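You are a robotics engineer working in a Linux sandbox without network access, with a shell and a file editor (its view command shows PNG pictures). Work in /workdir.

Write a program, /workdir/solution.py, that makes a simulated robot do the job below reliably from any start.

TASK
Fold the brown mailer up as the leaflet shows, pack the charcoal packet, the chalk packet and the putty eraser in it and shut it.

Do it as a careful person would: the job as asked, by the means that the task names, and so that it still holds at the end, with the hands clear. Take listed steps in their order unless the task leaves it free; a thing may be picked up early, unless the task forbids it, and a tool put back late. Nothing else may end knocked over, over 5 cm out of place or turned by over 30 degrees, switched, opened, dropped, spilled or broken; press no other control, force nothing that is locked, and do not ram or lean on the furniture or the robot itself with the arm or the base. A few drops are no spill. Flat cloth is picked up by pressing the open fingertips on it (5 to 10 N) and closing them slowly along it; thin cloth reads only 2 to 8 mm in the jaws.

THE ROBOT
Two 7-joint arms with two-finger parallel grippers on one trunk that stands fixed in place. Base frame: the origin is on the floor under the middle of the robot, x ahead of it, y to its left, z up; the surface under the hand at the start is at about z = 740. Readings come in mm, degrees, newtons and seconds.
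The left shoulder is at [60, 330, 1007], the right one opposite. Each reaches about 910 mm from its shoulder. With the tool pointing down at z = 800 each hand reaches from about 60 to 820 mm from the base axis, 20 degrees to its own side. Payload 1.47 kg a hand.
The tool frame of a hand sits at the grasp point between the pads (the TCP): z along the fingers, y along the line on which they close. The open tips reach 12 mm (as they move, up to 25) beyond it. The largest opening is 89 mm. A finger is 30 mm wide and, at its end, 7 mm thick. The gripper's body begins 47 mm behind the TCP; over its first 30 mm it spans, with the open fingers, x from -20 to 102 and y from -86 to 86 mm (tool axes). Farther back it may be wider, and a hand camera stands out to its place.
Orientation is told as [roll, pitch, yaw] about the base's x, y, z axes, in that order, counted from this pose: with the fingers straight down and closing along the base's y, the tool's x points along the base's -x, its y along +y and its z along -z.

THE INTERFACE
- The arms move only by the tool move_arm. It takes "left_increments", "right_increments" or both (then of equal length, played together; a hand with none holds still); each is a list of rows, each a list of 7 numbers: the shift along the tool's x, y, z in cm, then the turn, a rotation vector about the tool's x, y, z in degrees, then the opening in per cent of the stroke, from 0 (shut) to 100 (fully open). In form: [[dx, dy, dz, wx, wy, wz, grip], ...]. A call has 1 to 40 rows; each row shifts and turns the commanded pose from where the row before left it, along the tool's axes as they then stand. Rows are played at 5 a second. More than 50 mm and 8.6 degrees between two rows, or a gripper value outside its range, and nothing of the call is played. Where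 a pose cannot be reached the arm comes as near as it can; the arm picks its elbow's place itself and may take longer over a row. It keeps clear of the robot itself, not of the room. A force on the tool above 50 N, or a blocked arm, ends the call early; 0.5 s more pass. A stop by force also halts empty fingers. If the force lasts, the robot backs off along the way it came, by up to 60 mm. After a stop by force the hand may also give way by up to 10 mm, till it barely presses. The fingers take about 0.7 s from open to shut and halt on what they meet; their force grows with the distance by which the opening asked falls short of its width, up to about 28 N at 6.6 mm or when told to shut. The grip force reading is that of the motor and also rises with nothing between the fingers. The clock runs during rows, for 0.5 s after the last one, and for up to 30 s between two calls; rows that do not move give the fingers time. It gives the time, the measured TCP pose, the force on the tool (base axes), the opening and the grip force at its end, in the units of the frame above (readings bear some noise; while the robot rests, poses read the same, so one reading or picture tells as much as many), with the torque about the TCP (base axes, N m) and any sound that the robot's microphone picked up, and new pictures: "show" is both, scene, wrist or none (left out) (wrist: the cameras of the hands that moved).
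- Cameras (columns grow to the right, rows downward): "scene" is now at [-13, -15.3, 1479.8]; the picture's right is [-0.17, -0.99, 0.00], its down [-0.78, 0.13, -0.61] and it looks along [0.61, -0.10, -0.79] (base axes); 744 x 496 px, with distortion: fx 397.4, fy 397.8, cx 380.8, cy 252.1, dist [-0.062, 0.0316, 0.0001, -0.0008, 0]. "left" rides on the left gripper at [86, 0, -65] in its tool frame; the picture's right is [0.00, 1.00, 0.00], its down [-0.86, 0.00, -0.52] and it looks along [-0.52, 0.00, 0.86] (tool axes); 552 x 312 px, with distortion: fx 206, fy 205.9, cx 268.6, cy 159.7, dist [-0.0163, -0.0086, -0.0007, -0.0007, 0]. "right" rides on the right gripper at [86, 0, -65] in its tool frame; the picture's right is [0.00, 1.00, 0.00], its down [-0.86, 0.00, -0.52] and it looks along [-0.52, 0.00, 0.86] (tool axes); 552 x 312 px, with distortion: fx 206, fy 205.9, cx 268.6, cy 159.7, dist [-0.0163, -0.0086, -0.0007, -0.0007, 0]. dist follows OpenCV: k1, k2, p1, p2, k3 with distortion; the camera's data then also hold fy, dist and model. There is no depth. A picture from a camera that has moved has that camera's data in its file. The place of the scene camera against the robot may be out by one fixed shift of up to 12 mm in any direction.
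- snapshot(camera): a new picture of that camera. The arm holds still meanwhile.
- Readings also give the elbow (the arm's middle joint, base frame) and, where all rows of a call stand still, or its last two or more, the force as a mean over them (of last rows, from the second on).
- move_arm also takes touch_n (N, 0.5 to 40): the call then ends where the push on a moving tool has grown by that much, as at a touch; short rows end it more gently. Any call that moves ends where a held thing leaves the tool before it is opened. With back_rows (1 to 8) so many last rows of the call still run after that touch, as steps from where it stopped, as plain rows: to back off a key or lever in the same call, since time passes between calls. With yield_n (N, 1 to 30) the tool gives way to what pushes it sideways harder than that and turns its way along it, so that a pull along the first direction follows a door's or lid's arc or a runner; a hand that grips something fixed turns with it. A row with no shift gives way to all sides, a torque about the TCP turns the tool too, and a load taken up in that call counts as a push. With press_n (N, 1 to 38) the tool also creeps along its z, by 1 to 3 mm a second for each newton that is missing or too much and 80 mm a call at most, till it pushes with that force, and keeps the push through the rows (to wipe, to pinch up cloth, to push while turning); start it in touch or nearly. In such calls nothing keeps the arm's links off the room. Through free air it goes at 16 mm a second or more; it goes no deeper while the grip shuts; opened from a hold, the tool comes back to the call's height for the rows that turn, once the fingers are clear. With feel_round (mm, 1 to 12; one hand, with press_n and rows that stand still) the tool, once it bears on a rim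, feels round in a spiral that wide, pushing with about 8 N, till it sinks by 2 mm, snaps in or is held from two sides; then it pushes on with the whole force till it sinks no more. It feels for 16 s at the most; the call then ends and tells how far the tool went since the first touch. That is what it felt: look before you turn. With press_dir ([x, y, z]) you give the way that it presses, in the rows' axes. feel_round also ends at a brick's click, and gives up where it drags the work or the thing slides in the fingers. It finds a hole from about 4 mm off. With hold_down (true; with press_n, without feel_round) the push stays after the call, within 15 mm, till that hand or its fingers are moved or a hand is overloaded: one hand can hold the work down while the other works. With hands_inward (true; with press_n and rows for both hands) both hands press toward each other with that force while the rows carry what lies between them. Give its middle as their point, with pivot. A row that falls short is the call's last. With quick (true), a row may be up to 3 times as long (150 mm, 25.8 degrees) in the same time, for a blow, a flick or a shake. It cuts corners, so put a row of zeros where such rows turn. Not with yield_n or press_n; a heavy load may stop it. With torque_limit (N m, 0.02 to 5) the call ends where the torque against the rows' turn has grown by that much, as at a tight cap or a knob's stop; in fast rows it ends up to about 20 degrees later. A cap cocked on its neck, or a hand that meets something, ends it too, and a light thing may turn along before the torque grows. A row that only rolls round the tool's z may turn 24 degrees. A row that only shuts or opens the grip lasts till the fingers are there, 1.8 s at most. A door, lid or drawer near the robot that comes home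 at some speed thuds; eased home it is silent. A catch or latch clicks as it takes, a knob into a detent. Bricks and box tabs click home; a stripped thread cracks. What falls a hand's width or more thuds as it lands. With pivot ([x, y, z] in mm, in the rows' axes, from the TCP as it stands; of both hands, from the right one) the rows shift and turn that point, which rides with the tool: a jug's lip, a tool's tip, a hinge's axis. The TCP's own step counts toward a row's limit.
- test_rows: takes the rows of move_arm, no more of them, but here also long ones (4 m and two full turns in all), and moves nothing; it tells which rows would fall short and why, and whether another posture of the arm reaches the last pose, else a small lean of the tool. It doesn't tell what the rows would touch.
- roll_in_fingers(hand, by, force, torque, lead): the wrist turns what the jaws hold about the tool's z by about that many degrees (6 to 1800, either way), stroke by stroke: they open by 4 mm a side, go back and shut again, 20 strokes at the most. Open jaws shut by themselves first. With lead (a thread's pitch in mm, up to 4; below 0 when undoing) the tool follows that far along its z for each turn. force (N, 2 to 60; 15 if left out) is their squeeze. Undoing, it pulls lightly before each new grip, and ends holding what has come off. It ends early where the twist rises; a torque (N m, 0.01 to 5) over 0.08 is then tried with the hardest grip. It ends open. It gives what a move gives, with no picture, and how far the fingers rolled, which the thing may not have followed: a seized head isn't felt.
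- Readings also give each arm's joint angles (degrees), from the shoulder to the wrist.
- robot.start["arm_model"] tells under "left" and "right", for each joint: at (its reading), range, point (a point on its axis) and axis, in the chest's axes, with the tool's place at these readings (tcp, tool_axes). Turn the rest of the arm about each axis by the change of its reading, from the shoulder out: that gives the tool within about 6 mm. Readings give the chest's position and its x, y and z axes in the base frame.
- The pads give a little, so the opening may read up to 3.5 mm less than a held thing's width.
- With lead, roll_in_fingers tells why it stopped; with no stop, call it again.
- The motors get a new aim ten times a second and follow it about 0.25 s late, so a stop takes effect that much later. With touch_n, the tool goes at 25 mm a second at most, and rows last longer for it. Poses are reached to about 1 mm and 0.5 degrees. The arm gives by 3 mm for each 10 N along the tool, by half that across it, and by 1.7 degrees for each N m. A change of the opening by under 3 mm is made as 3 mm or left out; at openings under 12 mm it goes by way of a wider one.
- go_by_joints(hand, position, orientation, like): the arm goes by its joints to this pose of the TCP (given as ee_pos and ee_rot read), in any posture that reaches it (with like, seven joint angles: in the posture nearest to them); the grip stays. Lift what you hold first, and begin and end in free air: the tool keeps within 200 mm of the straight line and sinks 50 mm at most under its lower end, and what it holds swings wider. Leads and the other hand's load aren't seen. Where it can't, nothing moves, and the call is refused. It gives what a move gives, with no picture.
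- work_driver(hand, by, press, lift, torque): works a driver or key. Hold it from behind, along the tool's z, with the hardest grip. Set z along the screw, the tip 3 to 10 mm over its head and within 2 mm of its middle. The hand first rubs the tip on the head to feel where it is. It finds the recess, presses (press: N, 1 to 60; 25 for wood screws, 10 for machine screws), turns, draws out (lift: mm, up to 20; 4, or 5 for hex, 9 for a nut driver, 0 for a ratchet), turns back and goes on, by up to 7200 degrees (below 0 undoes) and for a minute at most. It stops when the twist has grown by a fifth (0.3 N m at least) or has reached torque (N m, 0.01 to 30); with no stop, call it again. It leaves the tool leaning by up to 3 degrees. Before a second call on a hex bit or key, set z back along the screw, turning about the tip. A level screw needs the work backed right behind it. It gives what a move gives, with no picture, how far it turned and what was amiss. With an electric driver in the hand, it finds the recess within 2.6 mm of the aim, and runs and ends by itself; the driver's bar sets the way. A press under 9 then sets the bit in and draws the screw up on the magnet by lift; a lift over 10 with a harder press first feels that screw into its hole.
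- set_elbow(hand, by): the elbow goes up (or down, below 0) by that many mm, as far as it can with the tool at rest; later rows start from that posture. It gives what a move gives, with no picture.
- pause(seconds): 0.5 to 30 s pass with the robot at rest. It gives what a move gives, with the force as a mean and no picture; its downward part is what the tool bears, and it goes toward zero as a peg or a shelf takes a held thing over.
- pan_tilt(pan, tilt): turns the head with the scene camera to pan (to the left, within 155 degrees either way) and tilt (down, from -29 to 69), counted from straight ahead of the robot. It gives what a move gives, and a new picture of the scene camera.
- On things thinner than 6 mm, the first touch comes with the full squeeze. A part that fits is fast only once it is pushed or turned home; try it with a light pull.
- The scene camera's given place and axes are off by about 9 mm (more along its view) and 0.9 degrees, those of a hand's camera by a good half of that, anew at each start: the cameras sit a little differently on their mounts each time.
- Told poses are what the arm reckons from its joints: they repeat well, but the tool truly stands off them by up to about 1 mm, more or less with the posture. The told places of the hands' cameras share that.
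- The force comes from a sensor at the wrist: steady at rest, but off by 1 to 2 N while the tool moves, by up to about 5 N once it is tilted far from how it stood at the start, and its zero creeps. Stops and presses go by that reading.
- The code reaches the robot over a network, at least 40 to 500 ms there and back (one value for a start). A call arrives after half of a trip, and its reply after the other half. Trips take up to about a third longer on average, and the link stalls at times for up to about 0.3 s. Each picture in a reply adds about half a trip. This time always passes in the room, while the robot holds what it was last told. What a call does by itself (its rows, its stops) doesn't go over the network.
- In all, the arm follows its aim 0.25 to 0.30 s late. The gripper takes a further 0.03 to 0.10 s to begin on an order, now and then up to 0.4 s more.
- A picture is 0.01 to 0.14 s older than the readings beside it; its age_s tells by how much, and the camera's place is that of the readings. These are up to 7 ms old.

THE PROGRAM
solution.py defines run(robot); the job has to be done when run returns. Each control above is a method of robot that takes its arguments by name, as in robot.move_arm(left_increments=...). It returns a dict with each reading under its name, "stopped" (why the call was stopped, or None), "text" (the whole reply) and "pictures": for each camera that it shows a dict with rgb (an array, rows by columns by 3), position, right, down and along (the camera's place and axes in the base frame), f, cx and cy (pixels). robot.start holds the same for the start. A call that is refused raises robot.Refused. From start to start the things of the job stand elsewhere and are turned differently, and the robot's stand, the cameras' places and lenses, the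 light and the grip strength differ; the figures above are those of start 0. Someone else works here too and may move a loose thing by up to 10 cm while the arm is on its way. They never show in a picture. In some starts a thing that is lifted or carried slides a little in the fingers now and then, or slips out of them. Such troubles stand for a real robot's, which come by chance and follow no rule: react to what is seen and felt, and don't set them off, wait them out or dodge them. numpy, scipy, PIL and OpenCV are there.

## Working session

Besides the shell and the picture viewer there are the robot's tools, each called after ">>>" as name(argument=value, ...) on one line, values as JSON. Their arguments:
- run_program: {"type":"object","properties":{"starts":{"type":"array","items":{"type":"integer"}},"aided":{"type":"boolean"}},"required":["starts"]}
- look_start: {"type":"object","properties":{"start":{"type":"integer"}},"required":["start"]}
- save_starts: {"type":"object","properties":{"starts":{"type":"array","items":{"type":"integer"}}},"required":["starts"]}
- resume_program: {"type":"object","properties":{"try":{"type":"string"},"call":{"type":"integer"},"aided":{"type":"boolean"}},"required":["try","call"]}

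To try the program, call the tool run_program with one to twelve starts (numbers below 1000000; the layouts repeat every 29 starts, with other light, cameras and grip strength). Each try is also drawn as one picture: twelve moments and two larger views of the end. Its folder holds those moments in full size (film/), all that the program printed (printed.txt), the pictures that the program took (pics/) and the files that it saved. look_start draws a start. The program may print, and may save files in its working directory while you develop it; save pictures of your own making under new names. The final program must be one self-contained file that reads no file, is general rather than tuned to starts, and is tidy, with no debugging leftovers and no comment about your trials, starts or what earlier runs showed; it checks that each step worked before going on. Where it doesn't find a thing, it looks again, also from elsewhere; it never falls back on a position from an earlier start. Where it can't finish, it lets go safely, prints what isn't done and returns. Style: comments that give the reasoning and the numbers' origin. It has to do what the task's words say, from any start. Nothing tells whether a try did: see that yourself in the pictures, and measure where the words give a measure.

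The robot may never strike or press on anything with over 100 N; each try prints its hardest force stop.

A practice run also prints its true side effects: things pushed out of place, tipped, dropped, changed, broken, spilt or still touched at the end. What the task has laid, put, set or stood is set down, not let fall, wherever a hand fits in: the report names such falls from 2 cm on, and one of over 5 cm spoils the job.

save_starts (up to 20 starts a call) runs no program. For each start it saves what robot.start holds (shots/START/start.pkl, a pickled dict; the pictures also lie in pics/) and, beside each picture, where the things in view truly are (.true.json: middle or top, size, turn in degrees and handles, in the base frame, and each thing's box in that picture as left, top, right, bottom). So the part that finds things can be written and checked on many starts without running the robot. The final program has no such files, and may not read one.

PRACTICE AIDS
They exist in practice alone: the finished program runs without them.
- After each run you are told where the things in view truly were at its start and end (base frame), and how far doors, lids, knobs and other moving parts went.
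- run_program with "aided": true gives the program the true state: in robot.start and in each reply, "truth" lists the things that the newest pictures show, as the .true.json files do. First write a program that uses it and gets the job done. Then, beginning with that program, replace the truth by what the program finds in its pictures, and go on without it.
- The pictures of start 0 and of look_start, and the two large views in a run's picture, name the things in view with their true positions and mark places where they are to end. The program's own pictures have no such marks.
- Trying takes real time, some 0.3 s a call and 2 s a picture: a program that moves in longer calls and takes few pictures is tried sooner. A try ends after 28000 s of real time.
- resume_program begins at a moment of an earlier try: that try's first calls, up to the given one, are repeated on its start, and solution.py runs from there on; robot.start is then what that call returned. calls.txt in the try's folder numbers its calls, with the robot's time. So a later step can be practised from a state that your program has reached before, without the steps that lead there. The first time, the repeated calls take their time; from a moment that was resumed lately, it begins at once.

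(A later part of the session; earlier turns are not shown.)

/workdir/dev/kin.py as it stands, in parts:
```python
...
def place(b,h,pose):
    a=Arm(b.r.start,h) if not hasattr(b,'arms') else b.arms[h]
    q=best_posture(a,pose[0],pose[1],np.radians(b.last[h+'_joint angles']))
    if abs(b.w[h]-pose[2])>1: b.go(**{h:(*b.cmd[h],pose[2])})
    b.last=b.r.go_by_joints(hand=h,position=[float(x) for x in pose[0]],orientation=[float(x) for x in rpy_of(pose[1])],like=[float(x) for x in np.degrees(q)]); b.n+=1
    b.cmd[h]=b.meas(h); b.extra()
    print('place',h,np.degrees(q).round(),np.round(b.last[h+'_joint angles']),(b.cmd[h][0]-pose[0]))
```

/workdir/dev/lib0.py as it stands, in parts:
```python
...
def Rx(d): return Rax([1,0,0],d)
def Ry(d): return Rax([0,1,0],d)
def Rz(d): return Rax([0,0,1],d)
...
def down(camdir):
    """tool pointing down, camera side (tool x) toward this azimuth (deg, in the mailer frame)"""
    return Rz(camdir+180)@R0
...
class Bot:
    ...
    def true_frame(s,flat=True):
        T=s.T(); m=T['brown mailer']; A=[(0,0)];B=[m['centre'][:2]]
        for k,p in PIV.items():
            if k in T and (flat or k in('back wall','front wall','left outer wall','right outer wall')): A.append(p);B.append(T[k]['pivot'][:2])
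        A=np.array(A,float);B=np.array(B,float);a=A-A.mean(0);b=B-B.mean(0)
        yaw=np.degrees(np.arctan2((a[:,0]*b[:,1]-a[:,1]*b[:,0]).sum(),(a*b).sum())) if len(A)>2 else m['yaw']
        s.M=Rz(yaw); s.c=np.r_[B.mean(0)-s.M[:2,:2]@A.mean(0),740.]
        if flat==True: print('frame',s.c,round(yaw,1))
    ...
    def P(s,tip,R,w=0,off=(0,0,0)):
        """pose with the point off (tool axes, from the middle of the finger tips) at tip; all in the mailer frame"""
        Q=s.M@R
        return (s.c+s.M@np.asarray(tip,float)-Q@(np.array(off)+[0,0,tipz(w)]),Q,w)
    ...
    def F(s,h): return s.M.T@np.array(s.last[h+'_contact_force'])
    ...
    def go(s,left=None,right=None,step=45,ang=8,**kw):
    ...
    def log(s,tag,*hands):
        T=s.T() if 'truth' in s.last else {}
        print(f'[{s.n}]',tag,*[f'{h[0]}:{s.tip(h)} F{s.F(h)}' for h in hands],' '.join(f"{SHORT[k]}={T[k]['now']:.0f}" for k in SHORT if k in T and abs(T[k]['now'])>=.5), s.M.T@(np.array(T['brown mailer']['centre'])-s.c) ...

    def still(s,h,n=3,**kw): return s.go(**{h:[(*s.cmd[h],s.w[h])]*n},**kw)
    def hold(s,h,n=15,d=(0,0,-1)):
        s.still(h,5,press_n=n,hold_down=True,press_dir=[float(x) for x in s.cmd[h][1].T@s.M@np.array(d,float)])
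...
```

```bash
cd /workdir; cat mk.sh; cat dev/lib0.py; cat dev/kin.py; cat dev/geo.py; ls runs/016_start27 runs/016_start27/pics runs/016_start27/film
```

```text
#!/bin/bash
cat /workdir/dev/lib0.py /workdir/dev/kin.py - > /workdir/solution.py
import numpy as np, cv2, json, pickle
from scipy.spatial.transform import Rotation as Rot
np.set_printoptions(precision=1,suppress=True,linewidth=200)
R0=np.diag([-1.,1.,-1.])
def rot_of(rpy): return Rot.from_euler('xyz',rpy,degrees=True).as_matrix()@R0
def rpy_of(R): return Rot.from_matrix(R@R0).as_euler('xyz',degrees=True)
def Rax(ax,deg):
    ax=np.asarray(ax,float); return Rot.from_rotvec(ax/np.linalg.norm(ax)*np.radians(deg)).as_matrix()
def Rx(d): return Rax([1,0,0],d)
def Ry(d): return Rax([0,1,0],d)
def Rz(d): return Rax([0,0,1],d)
def tipz(w): return -29.9+np.sqrt(55**2-(w/2-9)**2)
def down(camdir):
    """tool pointing down, camera side (tool x) toward this azimuth (deg, in the mailer frame)"""
    return Rz(camdir+180)@R0
PIV={'back wall':(0,51.5),'front wall':(0,-51.5),'left outer wall':(-93.2,0),'right outer wall':(93.2,0),'lid':(0,124.5),'tuck flap':(0,224),
 'left back ear':(-89.9,88.8),'right back ear':(89.9,88.8),'left front ear':(-89.9,-88.7),'right front ear':(89.9,-88.7),'left wall top':(-166.3,0),'right wall top':(166.3,0),
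 'left inner wall':(-173,0),'right inner wall':(173,0),'left lid wing':(-82,172.8),'right lid wing':(82,172.8)}
SHORT={'back wall':'B','front wall':'F','left outer wall':'LO','right outer wall':'RO','lid':'Lid','tuck flap':'Tuck','left back ear':'LBe','right back ear':'RBe','left front ear':'LFe','right front ear':'RFe','left wall top':'LT','right wall top':'RT','left inner wall':'LI','right inner wall':'RI','left lid wing':'LW','right lid wing':'RW'}
class Bot:
    def __init__(s,robot):
        s.r=robot; s.last=robot.start; s.n=0
        s.w={h:robot.start[h+'_grip_width'] for h in('left','right')}
        s.cmd={h:s.meas(h) for h in s.w}
        s.M=np.eye(3); s.c=np.zeros(3)
    def T(s): return {t['name'].replace('brown mailer ',''):t for t in s.last['truth']}
    def true_frame(s,flat=True):
        T=s.T(); m=T['brown mailer']; A=[(0,0)];B=[m['centre'][:2]]
        for k,p in PIV.items():
            if k in T and (flat or k in('back wall','front wall','left outer wall','right outer wall')): A.append(p);B.append(T[k]['pivot'][:2])
        A=np.array(A,float);B=np.array(B,float);a=A-A.mean(0);b=B-B.mean(0)
        yaw=np.degrees(np.arctan2((a[:,0]*b[:,1]-a[:,1]*b[:,0]).sum(),(a*b).sum())) if len(A)>2 else m['yaw']
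        s.M=Rz(yaw); s.c=np.r_[B.mean(0)-s.M[:2,:2]@A.mean(0),740.]
        if flat==True: print('frame',s.c,round(yaw,1))
    def meas(s,h): return np.array(s.last[h+'_ee_pos']),rot_of(s.last[h+'_ee_rot'])
    def P(s,tip,R,w=0,off=(0,0,0)):
        """pose with the point off (tool axes, from the middle of the finger tips) at tip; all in the mailer frame"""
        Q=s.M@R
        return (s.c+s.M@np.asarray(tip,float)-Q@(np.array(off)+[0,0,tipz(w)]),Q,w)
    def tip(s,h,off=(0,0,0)):
        p,R=s.meas(h); return s.M.T@(p+R@(np.array(off)+[0,0,tipz(s.last[h+'_grip_width'])])-s.c)
    def F(s,h): return s.M.T@np.array(s.last[h+'_contact_force'])
    def counts(s,h,way,step,ang):
        p,R=s.cmd[h]; out=[]
        for q,Q,w in way:
            out.append(int(max(1,np.ceil(np.linalg.norm(q-p)/step-1e-6),np.ceil(np.degrees(Rot.from_matrix(R.T@Q).magnitude())/ang-1e-6)))); p,R=q,Q
        return out
    def rows(s,h,way,ns):
        p,R=s.cmd[h]; out=[]; w0=s.w[h]
        for (q,Q,w),n in zip(way,ns):
            rv=Rot.from_matrix(R.T@Q).as_rotvec(degrees=True); d=(q-p)/n
            for i in range(n):
                out.append([float(x) for x in [*(R.T@d/10),*(rv/n),np.clip((w0+(w-w0)*(i+1)/n)/.889,0,100)]]); R=R@Rot.from_rotvec(rv/n,degrees=True).as_matrix()
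            p=q;w0=w
        return out
    def go(s,left=None,right=None,step=45,ang=8,**kw):
        ways={h:([w] if isinstance(w,tuple) else w) for h,w in(('left',left),('right',right)) if w is not None}
        ns=np.max([s.counts(h,w,step,ang) for h,w in ways.items()],0)
        rows={h:s.rows(h,w,ns) for h,w in ways.items()}
        for i in range(0,ns.sum(),40):
            s.last=s.r.move_arm(**{h+'_increments':r[i:i+40] for h,r in rows.items()},**kw); s.n+=1
            if s.last['stopped']: break
        for h,w in ways.items():
            s.w[h]=w[-1][2]; p,R=s.meas(h)
            e=np.linalg.norm(p-w[-1][0]); ea=np.degrees(Rot.from_matrix(R.T@w[-1][1]).magnitude())
            if s.last['stopped'] or 'press_n' in kw: s.cmd[h]=(p,R)
            else:
                s.cmd[h]=w[-1][:2]
                if e>3 or ea>1.5: print('OFF',h,round(e,1),round(ea,1))
                if e>8 or ea>4: s.cmd[h]=(p,R)
        s.extra()
        return s.last
    def extra(s):
        for l in s.last['text'].split('\n'):
            if not l.startswith(('time:','left_','right_','chest','head pan','left joints allow','right joints allow')): print('   >',l[:60] if 'as was asked' in l else l[:300])
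    def log(s,tag,*hands):
        T=s.T() if 'truth' in s.last else {}
        print(f'[{s.n}]',tag,*[f'{h[0]}:{s.tip(h)} F{s.F(h)}' for h in hands],' '.join(f"{SHORT[k]}={T[k]['now']:.0f}" for k in SHORT if k in T and abs(T[k]['now'])>=.5), s.M.T@(np.array(T['brown mailer']['centre'])-s.c) if 'brown mailer' in T else '')

    def still(s,h,n=3,**kw): return s.go(**{h:[(*s.cmd[h],s.w[h])]*n},**kw)
    def hold(s,h,n=15,d=(0,0,-1)):
        s.still(h,5,press_n=n,hold_down=True,press_dir=[float(x) for x in s.cmd[h][1].T@s.M@np.array(d,float)])
    def dir(s,h,d): return [float(x) for x in s.cmd[h][1].T@s.M@(np.array(d,float)/np.linalg.norm(d))]
def skew(a): return np.array([[0,-a[2],a[1]],[a[2],0,-a[0]],[-a[1],a[0],0]])
def rotvec(R):
    v=np.array([R[2,1]-R[1,2],R[0,2]-R[2,0],R[1,0]-R[0,1]])/2; s=np.linalg.norm(v); c=(np.trace(R)-1)/2
    if s<1e-6 and c<0: return Rot.from_matrix(R).as_rotvec()
    return v*(np.arctan2(s,c)/s if s>1e-9 else 1)
class Arm:
    def __init__(s,start,h):
        m=start['arm_model'][h]; C=np.array(start['chest axes']).T; o=np.array(start['chest position'])
        s.h=h; s.side=1 if h=='left' else -1
        s.q0=np.radians(m['at']); s.lim=np.radians(m['range']); s.pt=np.array(m['point'])@C.T+o; ax=np.array(m['axis'])@C.T
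        s.ax=ax/np.linalg.norm(ax,axis=1)[:,None]; s.K=np.array([skew(a) for a in s.ax]); s.K2=s.K@s.K
        s.tcp=C@m['tcp']+o; s.R=C@np.array(m['tool_axes']).T
    def fk(s,q):
        d=q-s.q0; E=np.eye(3)+np.sin(d)[:,None,None]*s.K+(1-np.cos(d))[:,None,None]*s.K2
        R=np.eye(3);t=np.zeros(3);P=np.empty((7,3));A=np.empty((7,3))
        for i in range(7):
            P[i]=R@s.pt[i]+t; A[i]=R@s.ax[i]; R=R@E[i]; t=P[i]-R@s.pt[i]
        return R@s.tcp+t,R@s.R,P,A
    def ik(s,p,R,q,iters=40):
        q=q.copy()
        for _ in range(iters):
            x,Q,P,A=s.fk(q); e=np.r_[(p-x)/300,rotvec(R@Q.T)]
            if np.abs(e).max()<1e-3: return q
            J=np.vstack([np.cross(A,x-P).T/300,A.T]); d=J.T@np.linalg.solve(J@J.T+1e-3*np.eye(6),e)
            q+=d*min(1,.5/np.abs(d).max())
        return None
    def margin(s,q): return np.degrees(np.minimum(q-s.lim[:,0],s.lim[:,1]-q))
    def solutions(s,p,R,n=40):
        rng=np.random.default_rng(0); out=[]
        for _ in range(n):
            q=s.ik(p,R,rng.uniform(s.lim[:,0],s.lim[:,1]))
            if q is None: continue
            q=(q+np.pi)%(2*np.pi)-np.pi
            if s.margin(q).min()>0: out.append(q)
        return out
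def posture_cost(a,q):
    x,R,P,A=a.fk(q); m=a.margin(q)
    axis=P[4]-P[0]; axis/=np.linalg.norm(axis); e=P[3]-P[0]; e-=axis*(e@axis)
    up=np.array([0,0,1.])-axis*axis[2]; up/=np.linalg.norm(up); out=np.cross(up,axis)*a.side
    sw=np.degrees(np.arctan2(e@out,e@up))
    return ((sw-45)/25)**2+(np.maximum(0,35-m)**2).sum()/200+(max(0,20-abs(np.degrees(q[1])))/20)**2+(max(0,25-np.degrees(q[5]))/20)**2
def best_posture(a,p,R,now):
    S=a.solutions(p,R,80)
    return min(S,key=lambda q:posture_cost(a,q)+0.05*np.abs(q-now).sum())
def place(b,h,pose):
    a=Arm(b.r.start,h) if not hasattr(b,'arms') else b.arms[h]
    q=best_posture(a,pose[0],pose[1],np.radians(b.last[h+'_joint angles']))
    if abs(b.w[h]-pose[2])>1: b.go(**{h:(*b.cmd[h],pose[2])})
    b.last=b.r.go_by_joints(hand=h,position=[float(x) for x in pose[0]],orientation=[float(x) for x in rpy_of(pose[1])],like=[float(x) for x in np.degrees(q)]); b.n+=1
    b.cmd[h]=b.meas(h); b.extra()
    print('place',h,np.degrees(q).round(),np.round(b.last[h+'_joint angles']),(b.cmd[h][0]-pose[0]))
import numpy as np,cv2,json
def loadpic(base):
    c=json.load(open(base+'.json')); c['rgb']=cv2.imread(base+'.png')[:,:,::-1].copy(); return c
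def project(c,P):
    P=np.asarray(P,float)-c['position']; z=P@np.array(c['along']); x=P@np.array(c['right'])/z; y=P@np.array(c['down'])/z
    k1,k2,p1,p2,k3=c['dist']; r2=x*x+y*y; d=1+k1*r2+k2*r2**2+k3*r2**3
    xd=x*d+2*p1*x*y+p2*(r2+2*x*x); yd=y*d+p1*(r2+2*y*y)+2*p2*x*y
    return np.stack([c['f']*xd+c['cx'],c['fy']*yd+c['cy']],-1)
def ortho(c,origin,yaw,u0,u1,v0,v1,s):
    a=np.radians(yaw);U,V=np.meshgrid(np.arange(u0,u1,1/s),np.arange(v1,v0,-1/s))
    P=np.array(origin)+np.stack([U*np.cos(a)-V*np.sin(a),U*np.sin(a)+V*np.cos(a),0*U],-1)
    q=project(c,P).astype(np.float32)
    return cv2.remap(c['rgb'],q[...,0],q[...,1],cv2.INTER_CUBIC)
runs/016_start27:
calls.txt
film
film.png
pics
printed.txt
solution.py

runs/016_start27/film:
00_0s.png
01_12s.png
02_20s.png
03_26s.png
04_39s.png
05_46s.png
06_56s.png
07_67s.png
08_78s.png
09_79s.png
10_105s.png
11_107s.png

runs/016_start27/pics:
000_left.json
000_left.png
000_right.json
000_right.png
000_scene.json
000_scene.png
010_left.json
010_left.png
010_right.json
010_right.png
010_scene.json
010_scene.png
017_right.json
017_right.png
017_scene.json
017_scene.png
019_right.json
019_right.png
019_scene.json
019_scene.png
021_right.json
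021_right.png
021_scene.json
021_scene.png
023_right.json
023_right.png
023_scene.json
023_scene.png
025_right.json
025_right.png
025_scene.json
025_scene.png
027_right.json
027_right.png
027_scene.json
027_scene.png
029_right.json
029_right.png
029_scene.json
029_scene.png
031_right.json
031_right.png
031_scene.json
031_scene.png
033_right.json
033_right.png
033_scene.json
033_scene.png
036_right.json
036_right.png
036_scene.json
036_scene.png
038_right.json
038_right.png
038_scene.json
038_scene.png
041_right.json
041_right.png
041_scene.json
041_scene.png
```

```bash
cd /workdir; sed -n '/^def run/,$p' solution.py; cat runs/016_start27/printed.txt | cut -c1-260
```

```text
def run(robot):
    b=Bot(robot); b.true_frame()
    R=down(0)
    place(b,'left',b.P([-160,70,150],R)); place(b,'right',b.P([160,70,150],R))
    b.go(left=b.P([-160,66,0.5],R),right=b.P([160,66,0.5],R))
    b.go(left=b.P([-160,-10,0.5],R),right=b.P([160,-10,0.5],R),step=5)
    b.go(left=b.P([-160,0,150],R),right=b.P([200,0,150],R),show='both'); b.log('pushed'); b.true_frame()
    RL=Ry(-50)@down(0)
    place(b,'left',b.P([-60,10,150],RL,30))
    b.go(left=b.P([-20,10,6+15*.77],RL,30)); b.hold('left',20); b.log('hold','left')
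    RR=Rx(40)@down(90); off=(15,0,0)
    place(b,'right',b.P([50,-140,120],RR))
    b.go(right=[b.P([40,-140,10],RR,0,off),b.P([40,-130,-24],RR,0,off),b.P([40,-106,-24],RR,0,off),b.P([40,-106,8],RR,0,off)],step=8,show='both'); b.log('under','right')
    for a in [25,45,70,95,115]:
        r=lambda a:55
        pt=lambda a:[40,-51.5-r(a)*np.cos(np.radians(a))-1.5*np.sin(np.radians(a)),1.5+r(a)*np.sin(np.radians(a))]
        b.go(right=[b.P(pt(x),RR,0,off) for x in np.arange(10,a+1,5)],step=7); b.still('right',show='both'); b.log(a,'right')
        b.go(right=[b.P(pt(x),RR,0,off) for x in np.arange(a,max(9,a-70),-5)],step=8); b.still('right',show='both'); b.log('free','right')
    b.last=robot.pause(seconds=20); b.still('right',show='both'); b.log('later','right')
frame [488.7 147.2 740. ] -90.1
place left [112. -53. -88. 111. -55.  79. -50.] [112. -52. -89. 111. -53.  78. -51.] [-0.4  0.4  0. ]
place right [-12.  41.  61.  89. -37.  72. 145.] [-10.  39.  57.  89. -34.  70. 143.] [ 0.1  0.2 -0.5]
[7] pushed  [  2.3 -60.7   2. ]
frame [428.  145.3 740. ] -86.6
place left [  74.  -42.  -80.  148.   14.   41. -100.] [ 74. -42. -80. 148.  13.  41. -99.] [-0.3 -0.1  0.2]
[11] hold l:[-19.7  10.7  14. ] F[-2.7 -3.1 18.7]  [ 0.3 -0.   1. ]
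place right [ -4.  40.  91. 133. -85.  80. 128.] [ -4.  36.  89. 133. -83.  77. 127.] [ 0.2 -0.4  0.1]
[13] under r:[  39.4 -117.4   -2.5] F[ 1.5 -2.  -2.7] F=20 [ 0.3 -0.   1. ]
[15] 25 r:[  38.9 -113.5   14.8] F[-0.8 -2.2 -1.6] F=32 [0.4 1.  1. ]
[17] free r:[  39.2 -116.8    1.3] F[ 0.3 -1.1 -0.7] F=22 [0.4 1.  1. ]
[19] 45 r:[  38.5 -102.8   31. ] F[-0.5 -1.8 -1.7] F=47 [0.4 1.  1. ]
[21] free r:[  39.1 -116.9    1.1] F[ 0.6 -0.4  0.8] F=22 [0.4 1.  1. ]
[23] 70 r:[ 38.4 -84.9  43.5] F[ 1.  -3.8 -0.6] F=68 [0.4 1.  1. ]
[25] free r:[  38.5 -117.6    0.8] F[ 0.5 -0.4  0.8] F=34 [0.4 1.  1. ]
OFF right 4.3 0.5
OFF right 4.2 0.4
[27] 95 r:[ 38.  -63.5  46.7] F[ 1.7 -7.   1.5] F=86 [0.6 3.9 1. ]
[29] free r:[  38.3 -111.6   18.5] F[ 0.5 -0.3  0.8] F=45 [0.6 3.9 1. ]
OFF right 7.2 0.6
OFF right 7.0 0.5
[31] 115 r:[ 37.3 -47.5  42.8] F[  3.8 -11.4   5.1] F=89 [-1.9 13.1  1. ]
[33] free r:[ 39.  -99.6  33.5] F[ 0.4 -0.4  0.9] F=49 [-1.9 13.1  1. ]
[34] later r:[ 39.  -99.6  33.4] F[ 0.4 -0.4  0.8] F=49 [-1.9 13.1  1. ]
```

View /workdir/runs/016_start27/film.png

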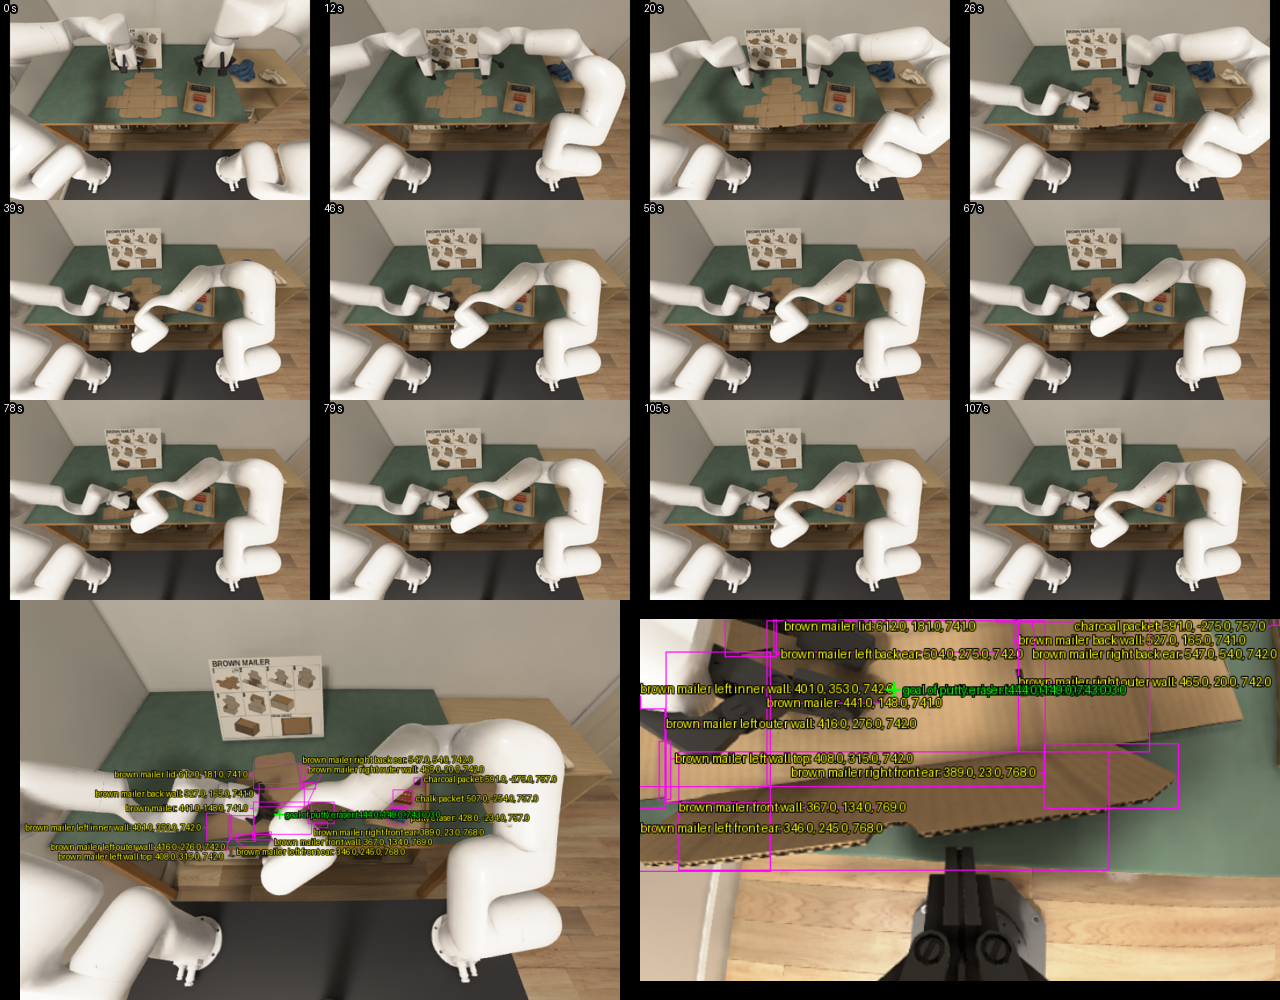

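```bash
cd /workdir; python3 -c "
import cv2,numpy as np
a=[cv2.resize(cv2.imread(f'runs/016_start27/pics/{n}_right.png'),None,fx=1.3,fy=1.3) for n in ('027','031')]
cv2.imwrite('v.png',np.vstack(a))
"; python3 -c "
import json
for t in json.load(open('/workdir/shots/27/pics/000_scene.true.json')):
    print(t)
" | cut -c1-420 | head -30
```

```text
time_s
things
```

View /workdir/v.png

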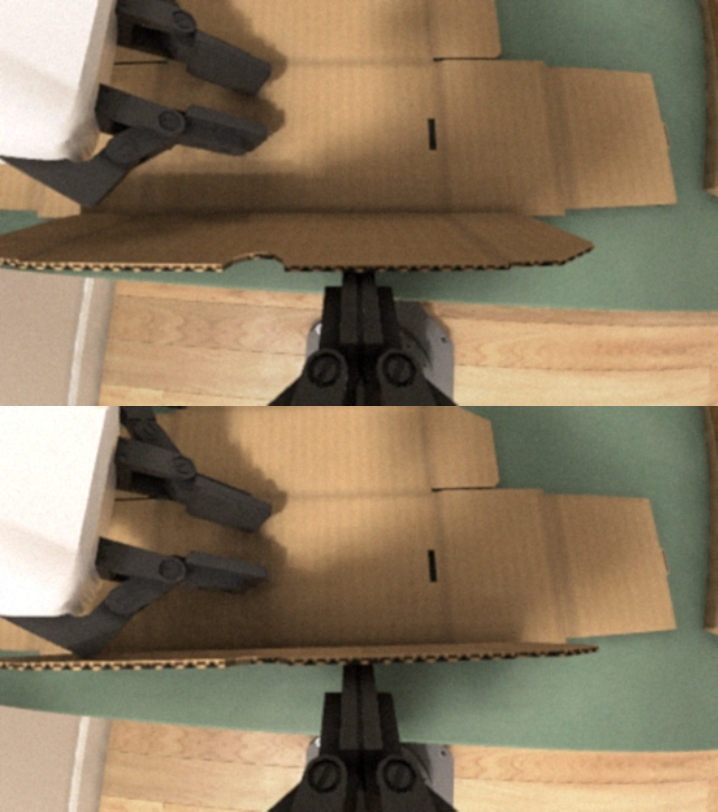

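```bash
cd /workdir; cat runs/016_start27/calls.txt | cut -c1-120 | head -20
./mk.sh <<'E'
def run(robot):
    b=Bot(robot); b.still('right',show='both'); b.true_frame(False); b.w={'left':30,'right':0}
    b.log('start','left','right')
    RL=Ry(-50)@down(0)
    b.go(left=b.P([-40,30,120],RL,0))
    RL=Ry(-35)@down(90)
    place(b,'left',b.P([0,110,100],RL,0))
    b.go(left=b.P([0,110,8],RL,0)); b.hold('left',20); b.log('hold','left')
    RR=Rx(40)@down(90); off=(15,0,0)
    b.go(right=b.P([40,-150,100],RR,0,off))
    RR=Rx(20)@down(-90); off=(-15,0,0)
    place(b,'right',b.P([40,-140,120],RR))
    def pt(a,r=55):
        a=np.radians(a); return [30,-51.5-r*np.cos(a)-1.5*np.sin(a),1.5+r*np.sin(a)-1.5*np.cos(a)]
    RR=Rx(40)@down(-90)
    b.go(right=[b.P([30,-130,20],RR,0,off),b.P(pt(35),RR,0,off)],step=15)
    a0=35
    for a in [90,110,130,150,165,178]:
        Rr=lambda x:Rx(np.interp(x,[50,120],[40,20]))@down(-90)
        b.go(right=[b.P(pt(x),Rr(x),0,off) for x in list(np.arange(a0,a,8))+[a]],step=9); b.still('right',show='both'); b.log(a,'right')
        if a==130:
            b.last=robot.pause(seconds=20); b.still('right',show='both'); b.log('held','right')
        a0=max(30,a*.45)
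        b.go(right=[b.P(pt(x),Rr(x),0,off) for x in list(np.arange(a,a0,-8))+[a0]],step=9); b.still('right',show='both'); b.log('free','right')
E
```

```text
1 1.6 s move_arm
2 4.2 s go_by_joints
3 6.0 s move_arm
4 12.4 s go_by_joints
5 14.1 s move_arm
6 18.1 s move_arm
7 20.5 s move_arm
8 22.2 s move_arm
9 24.4 s go_by_joints
10 26.0 s move_arm
11 27.7 s move_arm
12 29.9 s go_by_joints
13 36.2 s move_arm
14 38.0 s move_arm
15 39.4 s move_arm
16 41.1 s move_arm
17 42.5 s move_arm
18 45.1 s move_arm
19 46.4 s move_arm
20 49.8 s move_arm
```

```bash
cd /workdir; python3 - <<'E'
s=open('dev/lib0.py').read()
s=s.replace("        s.r=robot; s.last=robot.start; s.n=0\n","        s.r=robot; s.last=robot.start; s.n=0\n        if 'arm_model' not in robot.start: robot.start['arm_model']=pickle.load(open('/workdir/shots/27/start.pkl','rb'))['arm_model']; print('no arm model')\n")
open('dev/lib0.py','w').write(s)
t=open('solution.py').read(); open('/tmp/run.py','w').write(t[t.index('def run'):])
E
./mk.sh < /tmp/run.py
```

```text
(no output)
```

>>> resume_program(try="016_start27", call=25, aided=true)

```text
start 27: the program ran to its end; ended at 155 s after 34 calls; force stops 1, the hardest at 57 N; side effects: mailer front is still touched; mailer back is still touched; picture: runs/017_start27/film.png
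truly, at the start (base frame, mm): brown mailer middle [489.0, 147.0, 741.0], turned -90.0 degrees; charcoal packet middle [591.0, -275.0, 757.0], turned -101.0 degrees; brown mailer inside top [493.0, 147.0, 743.0], turned -90.0 degrees; chalk packet middle [507.0, -254.0, 757.0], turned -104.0 degrees; putty eraser middle [428.0, -234.0, 757.0], turned -107.0 degrees; brown mailer back wall middle [577.0, 147.0, 741.0], turned to -0.0 degrees (shut 90.0, open 0.0); brown mailer left back ear middle [575.0, 260.0, 741.0], turned to 0.0 degrees (shut 90.0, open 0.0); brown mailer left outer wall middle [489.0, 277.0, 741.0], turned to -0.0 degrees (shut 90.0, open 0.0); brown mailer lid middle [663.0, 147.0, 741.0], turned to -0.0 degrees (shut 90.0, open 0.0); brown mailer left lid wing middle [662.0, 256.0, 741.0], turned to 0.0 degrees (shut 90.0, open 0.0); brown mailer left wall top middle [489.0, 317.0, 741.0], turned to 0.0 degrees (shut 90.0, open 0.0); brown mailer front wall middle [401.0, 147.0, 741.0], turned to -0.0 degrees (shut 90.0, open 0.0); brown mailer right back ear middle [575.0, 35.0, 741.0], turned to 0.0 degrees (shut 90.0, open 0.0); brown mailer left front ear middle [402.0, 260.0, 741.0], turned to -0.0 degrees (shut 90.0, open 0.0); brown mailer right outer wall middle [488.0, 17.0, 741.0], turned to -0.0 degrees (shut 90.0, open 0.0); brown mailer left inner wall middle [489.0, 356.0, 741.0], turned to 0.0 degrees (shut 90.0, open 0.0)
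truly, at the end (base frame, mm): brown mailer middle [441.0, 154.0, 741.0], turned -89.0 degrees; charcoal packet middle [591.0, -275.0, 757.0], turned -101.0 degrees; brown mailer inside top [445.0, 154.0, 743.0], turned -89.0 degrees; chalk packet middle [507.0, -254.0, 757.0], turned -104.0 degrees; putty eraser middle [428.0, -234.0, 757.0], turned -107.0 degrees; brown mailer back wall middle [529.0, 155.0, 741.0], turned to -0.0 degrees (shut 90.0, open 0.0); brown mailer front wall middle [423.0, 153.0, 755.0], turned to 157.6 degrees (shut 90.0, open 0.0); brown mailer right front ear middle [416.0, 53.0, 774.0], turned to -62.7 degrees (shut 90.0, open 0.0); brown mailer lid middle [616.0, 156.0, 742.0], turned to 0.1 degrees (shut 90.0, open 0.0); brown mailer left back ear middle [526.0, 268.0, 742.0], turned to 1.2 degrees (shut 90.0, open 0.0); brown mailer right outer wall middle [443.0, 24.0, 742.0], turned to 0.2 degrees (shut 90.0, open 0.0); brown mailer left lid wing middle [613.0, 265.0, 742.0], turned to 0.3 degrees (shut 90.0, open 0.0); brown mailer right back ear middle [530.0, 42.0, 742.0], turned to 0.9 degrees (shut 90.0, open 0.0); brown mailer left front ear middle [413.0, 254.0, 774.0], turned to -62.7 degrees (shut 90.0, open 0.0); brown mailer right lid wing middle [616.0, 48.0, 742.0], turned to 0.1 degrees (shut 90.0, open 0.0); brown mailer right wall top middle [444.0, -16.0, 742.0], turned to -0.1 degrees (shut 90.0, open 0.0)
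truly, parts that move: brown mailer back wall turns from 90 (shut) to 0 (open) degrees: -0 at the start, -0 to 8.3 on the way, -0 at the end; brown mailer left back ear turns from 90 (shut) to 0 (open) degrees: 0 at the start, 0 to 1.2 on the way, 1.2 at the end; brown mailer left outer wall turns from 90 (shut) to 0 (open) degrees: -0 at the start, -0 to -0 on the way, 0 at the end; brown mailer lid turns from 90 (shut) to 0 (open) degrees: -0 at the start, -0 to 0.2 on the way, 0.1 at the end; brown mailer left lid wing turns from 90 (shut) to 0 (open) degrees: 0 at the start, 0 to 0.3 on the way, 0.3 at the end; brown mailer left wall top turns from 90 (shut) to 0 (open) degrees: 0 at the start, 0 to 0 on the way, 0 at the end; brown mailer front wall turns from 90 (shut) to 0 (open) degrees: -0 at the start, -0 to 158 on the way, 157.6 at the end; brown mailer right back ear turns from 90 (shut) to 0 (open) degrees: 0 at the start, 0 to 0.9 on the way, 0.9 at the end
[1] start l:[-19.5  10.7  14.1] F[-2.2 -1.7 20.9] r:[  37.7 -118.5    0.8] F[ 0.4 -0.4  0.8] F=34 [0.  0.2 1. ]
OFF left 6.7 0.8
place left [ 117.  -41. -106.  128.   -8.   33.   15.] [ 117.  -41. -106.  128.   -7.   33.   14.] [ 0.1  0.1 -0.1]
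[5] hold l:[  0.1 109.5   4. ] F[-2.4 -5.8 19.1] F=34 [0.  0.2 2. ]
place right [-10.  45.  92. 126. -71.  73. -69.] [-10.  44.  91. 126. -70.  71. -69.] [-0.2  0.4  0.3]
OFF right 3.3 0.2
OFF right 3.1 0.2
[10] 90 r:[ 29.6 -69.1  50.4] F[ 0.7 -5.2  1.8] B=8 F=75 [0.1 1.2 9. ]
[12] free r:[  31.1 -105.7   26.2] F[ 0.5 -0.6  0.7] B=1 F=41 [0.  0.2 2. ]
[14] 110 r:[ 29.6 -49.4  48.4] F[-0.4 -3.4  0.9] B=5 F=106 [0.1 1.2 6. ]
[16] free r:[ 30.7 -99.5  32.5] F[ 0.2 -0.5  0.6] F=56 [0.  0.2 2. ]
[18] 130 r:[ 29.8 -31.7  38.9] F[ 0.4 -3.   1.8] B=1 F=129 [0.1 1.2 2. ]
[19] held r:[ 29.9 -31.4  38.7] F[-0.8 -2.5  1.7] B=1 F=130 [0.1 1.2 2. ]
[21] free r:[ 30.  -93.3  37.9] F[ 0.4 -0.2  0.7] F=77 [0.1 1.2 2. ]
OFF right 6.7 0.3
OFF right 4.4 0.2
[23] 150 r:[ 29.9 -21.5  28.6] F[ 3.4 -6.3  9.3] F=144 LFe=-14 RFe=-14 [0.1 2.2 1. ]
[25] free r:[ 30.4 -85.9  42. ] F[ 0.2 -0.2  0.6] F=82 LFe=-2 RFe=-2 [0.1 2.2 2. ]
OFF right 15.3 1.1
OFF right 3.2 0.2
[27] 165 r:[ 25.8 -14.6  23.9] F[ 3.6 -7.6 22.1] F=148 LBe=1 RBe=1 LFe=-25 RFe=-25 [-3.5  7.4  1. ]
OFF right 14.4 1.3
[29] free r:[ 34.1 -76.4  32.2] F[ 0.4 -0.4  0.7] F=87 LBe=1 RBe=1 LFe=-14 RFe=-14 [-3.5  7.4  2. ]
OFF right 21.7 2.1
OFF right 3.6 0.2
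[31] 178 r:[ 25.  -11.4  17.8] F[ 6.8 -8.3 31.7] F=154 LBe=1 RBe=1 LFe=-42 RFe=-42 [-7.3 11.7  1. ]
   > stops so far: 1, the hardest at 57 N
   > stopped in row 4 (right hand): the force on the tool passed its limit at 57 N (the readings are from after the stop); the commanded pose is now the measured one
   > stops so far: 1, the hardest at 57 N
[33] free r:[24.8 -8.8 15.6] F[ 2.4 -2.6  6.6] F=158 LBe=1 RBe=1 LFe=-63 RFe=-63 [-8.2 12.7  1. ]
```

```bash
cd /workdir
sed -n 40,48p runs/017_start27/calls.txt
./mk.sh <<'E'
def run(robot):
    b=Bot(robot); b.M=Rz(-86.6); b.c=np.array([428.,145.3,740]); b.w={'left':0,'right':0}
    off=(-15,0,0)
    def pt(a,r=55):
        a=np.radians(a); return [30,-51.5-r*np.cos(a)-1.5*np.sin(a),1.5+r*np.sin(a)-1.5*np.cos(a)]
    Rr=lambda x:Rx(np.interp(x,[50,120],[40,20]))@down(-90)
    def mv(a0,a): b.go(right=[b.P(pt(x),Rr(x),0,off) for x in np.linspace(a0,a,int(abs(a-a0)/8)+2)],step=9); b.still('right',show='both'); b.log(a,'right')
    mv(130,55)
    for n in (0,1,2,4):
        mv(55,130)
        for i in range(n):
            b.last=robot.pause(seconds=30); print(b.F('right'))
        mv(130,55)
    b.last=robot.pause(seconds=30); b.still('right',show='both'); b.log('later','right')
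    b.go(right=b.P([100,-150,200],Rr(130)),left=b.P([-100,110,200],Ry(-35)@down(90)))
    b.go(right=b.P([350,-50,200],Rr(130)))
    # silhouettes of the gripper
    b.last=robot.pan_tilt(pan=15,tilt=35); c=b.last['pictures']['scene']
    al=np.array(c['along']);dn=np.array(c['down']);rt=np.array(c['right']);o=np.array(c['position'])
    R=np.array([al,np.cross(rt,al),rt]).T
    p=o+al*330+rt*50
    place(b,'left',(p,R,0))
    for w in (0,12,35,60,88.9):
        b.go(left=[(p,R,w)]*4,show='scene'); print(b.last['left_grip_width']); pickle.dump(b.last,open(f'g{int(w)}.pkl','wb'))
    R=R@Rz(90)
    b.go(left=(p,R,0)); b.still('left',show='scene'); pickle.dump(b.last,open(f'gs.pkl','wb'))
E
```

```text
40 94.6 s move_arm
41 95.9 s move_arm
42 99.3 s move_arm
43 100.6 s move_arm
44 121.5 s pause
45 122.9 s move_arm
46 125.8 s move_arm
47 127.2 s move_arm
48 130.7 s move_arm
```

>>> resume_program(try="017_start27", call=43, aided=true)

```text
start 27: the program ran to its end; ended at 411 s after 38 calls; force stops 0; side effects: none; picture: runs/018_start27/film.png
truly, at the start (base frame, mm): brown mailer middle [489.0, 147.0, 741.0], turned -90.0 degrees; charcoal packet middle [591.0, -275.0, 757.0], turned -101.0 degrees; brown mailer inside top [493.0, 147.0, 743.0], turned -90.0 degrees; chalk packet middle [507.0, -254.0, 757.0], turned -104.0 degrees; putty eraser middle [428.0, -234.0, 757.0], turned -107.0 degrees; brown mailer back wall middle [577.0, 147.0, 741.0], turned to -0.0 degrees (shut 90.0, open 0.0); brown mailer left back ear middle [575.0, 260.0, 741.0], turned to 0.0 degrees (shut 90.0, open 0.0); brown mailer left outer wall middle [489.0, 277.0, 741.0], turned to -0.0 degrees (shut 90.0, open 0.0); brown mailer lid middle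 [663.0, 147.0, 741.0], turned to -0.0 degrees (shut 90.0, open 0.0); brown mailer left lid wing middle [662.0, 256.0, 741.0], turned to 0.0 degrees (shut 90.0, open 0.0); brown mailer left wall top middle [489.0, 317.0, 741.0], turned to 0.0 degrees (shut 90.0, open 0.0); brown mailer front wall middle [401.0, 147.0, 741.0], turned to -0.0 degrees (shut 90.0, open 0.0); brown mailer right back ear middle [575.0, 35.0, 741.0], turned to 0.0 degrees (shut 90.0, open 0.0); brown mailer left front ear middle [402.0, 260.0, 741.0], turned to -0.0 degrees (shut 90.0, open 0.0); brown mailer right outer wall middle [488.0, 17.0, 741.0], turned to -0.0 degrees (shut 90.0, open 0.0); brown mailer left inner wall middle [489.0, 356.0, 741.0], turned to 0.0 degrees (shut 90.0, open 0.0)
truly, at the end (base frame, mm): brown mailer middle [429.0, 146.0, 742.0], turned -86.0 degrees; charcoal packet middle [591.0, -275.0, 757.0], turned -101.0 degrees; brown mailer inside top [433.0, 146.0, 743.0], turned -86.0 degrees; chalk packet middle [507.0, -254.0, 757.0], turned -104.0 degrees; putty eraser middle [428.0, -234.0, 757.0], turned -107.0 degrees; goods board middle [511.0, -255.0, 750.0], turned -104.0 degrees; brown mailer right inner wall middle [443.0, -62.0, 742.0], turned to 0.1 degrees (shut 90.0, open 0.0); brown mailer right wall top middle [441.0, -24.0, 742.0], turned to -0.0 degrees (shut 90.0, open 0.0); brown mailer right front ear middle [377.0, 29.0, 775.0], turned to 0.0 degrees (shut 90.0, open 0.0); brown mailer right outer wall middle [438.0, 16.0, 742.0], turned to -0.0 degrees (shut 90.0, open 0.0); brown mailer right back ear middle [523.0, 39.0, 742.0], turned to 0.1 degrees (shut 90.0, open 0.0); brown mailer front wall middle [369.0, 142.0, 777.0],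 turned to 75.7 degrees (shut 90.0, open 0.0); brown mailer right lid wing middle [610.0, 49.0, 742.0], turned to 0.0 degrees (shut 90.0, open 0.0); brown mailer back wall middle [517.0, 152.0, 742.0], turned to -0.0 degrees (shut 90.0, open 0.0)
truly, parts that move: brown mailer back wall turns from 90 (shut) to 0 (open) degrees: -0 at the start, -0 to 8.3 on the way, -0 at the end; brown mailer left back ear turns from 90 (shut) to 0 (open) degrees: 0 at the start, 0 to 0.1 on the way, 0.1 at the end; brown mailer left outer wall turns from 90 (shut) to 0 (open) degrees: -0 at the start, -0 to 0.1 on the way, 0 at the end; brown mailer lid turns from 90 (shut) to 0 (open) degrees: -0 at the start, -0 to 0.2 on the way, 0.1 at the end; brown mailer left lid wing turns from 90 (shut) to 0 (open) degrees: 0 at the start, 0 to 0.1 on the way, 0.1 at the end; brown mailer left wall top turns from 90 (shut) to 0 (open) degrees: 0 at the start, 0 to 0 on the way, -0 at the end; brown mailer front wall turns from 90 (shut) to 0 (open) degrees: -0 at the start, -0 to 129.2 on the way, 75.7 at the end; brown mailer right back ear turns from 90 (shut) to 0 (open) degrees: 0 at the start, 0 to 0.1 on the way, 0.1 at the end
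[2] 55 r:[ 30.3 -95.1  36.3] F[ 0.4 -0.4  0.8] F=70 [0.4 2.  2. ]
[4] 130 r:[ 30.4 -31.6  39.6] F[-0.5 -2.7  1.4] F=128 [0.4 2.  2. ]
[6] 55 r:[ 30.3 -95.1  36.5] F[ 0.3 -0.3  0.8] F=73 [0.4 2.  2. ]
[8] 130 r:[ 30.3 -31.3  39.6] F[-1.  -2.1  1.6] F=129 [0.4 2.  2. ]
[-0.2 -2.   1.5]
[10] 55 r:[ 30.2 -95.   36.5] F[ 0.4 -0.4  0.8] F=76 [0.4 2.  2. ]
[12] 130 r:[ 30.  -30.8  39.7] F[-0.8 -2.   1.7] F=128 [0.4 2.  2. ]
[-0.2 -1.9  1.9]
[ 0.1 -1.5  2.1]
[14] 55 r:[ 30.6 -95.4  37.1] F[ 0.3 -0.1  0.7] F=76 [0.4 2.  2. ]
[16] 130 r:[ 30.3 -31.   40.4] F[-0.9 -2.3  1.3] B=0 F=128 [0.4 2.  2. ]
[-0.4 -2.   1.3]
[-0.2 -2.1  1.4]
[-0.  -2.   1.4]
[-0.  -1.9  1.3]
[18] 55 r:[ 30.1 -95.3  37.5] F[ 0.3 -0.3  0.7] F=76 [1.4 1.9 2. ]
[19] later r:[ 30.1 -95.3  37.5] F[ 0.3 -0.4  0.7] F=76 [1.5 2.9 2. ]
OFF left 8.3 0.6
place left [ 73. -66. -14. 150.  46.  10.  67.] [ 40. -61.  -1. 145.  81.  36.  45.] [ 0.3 -0.2 -0.2]
0.0
12.0
34.7
60.0
88.8
```

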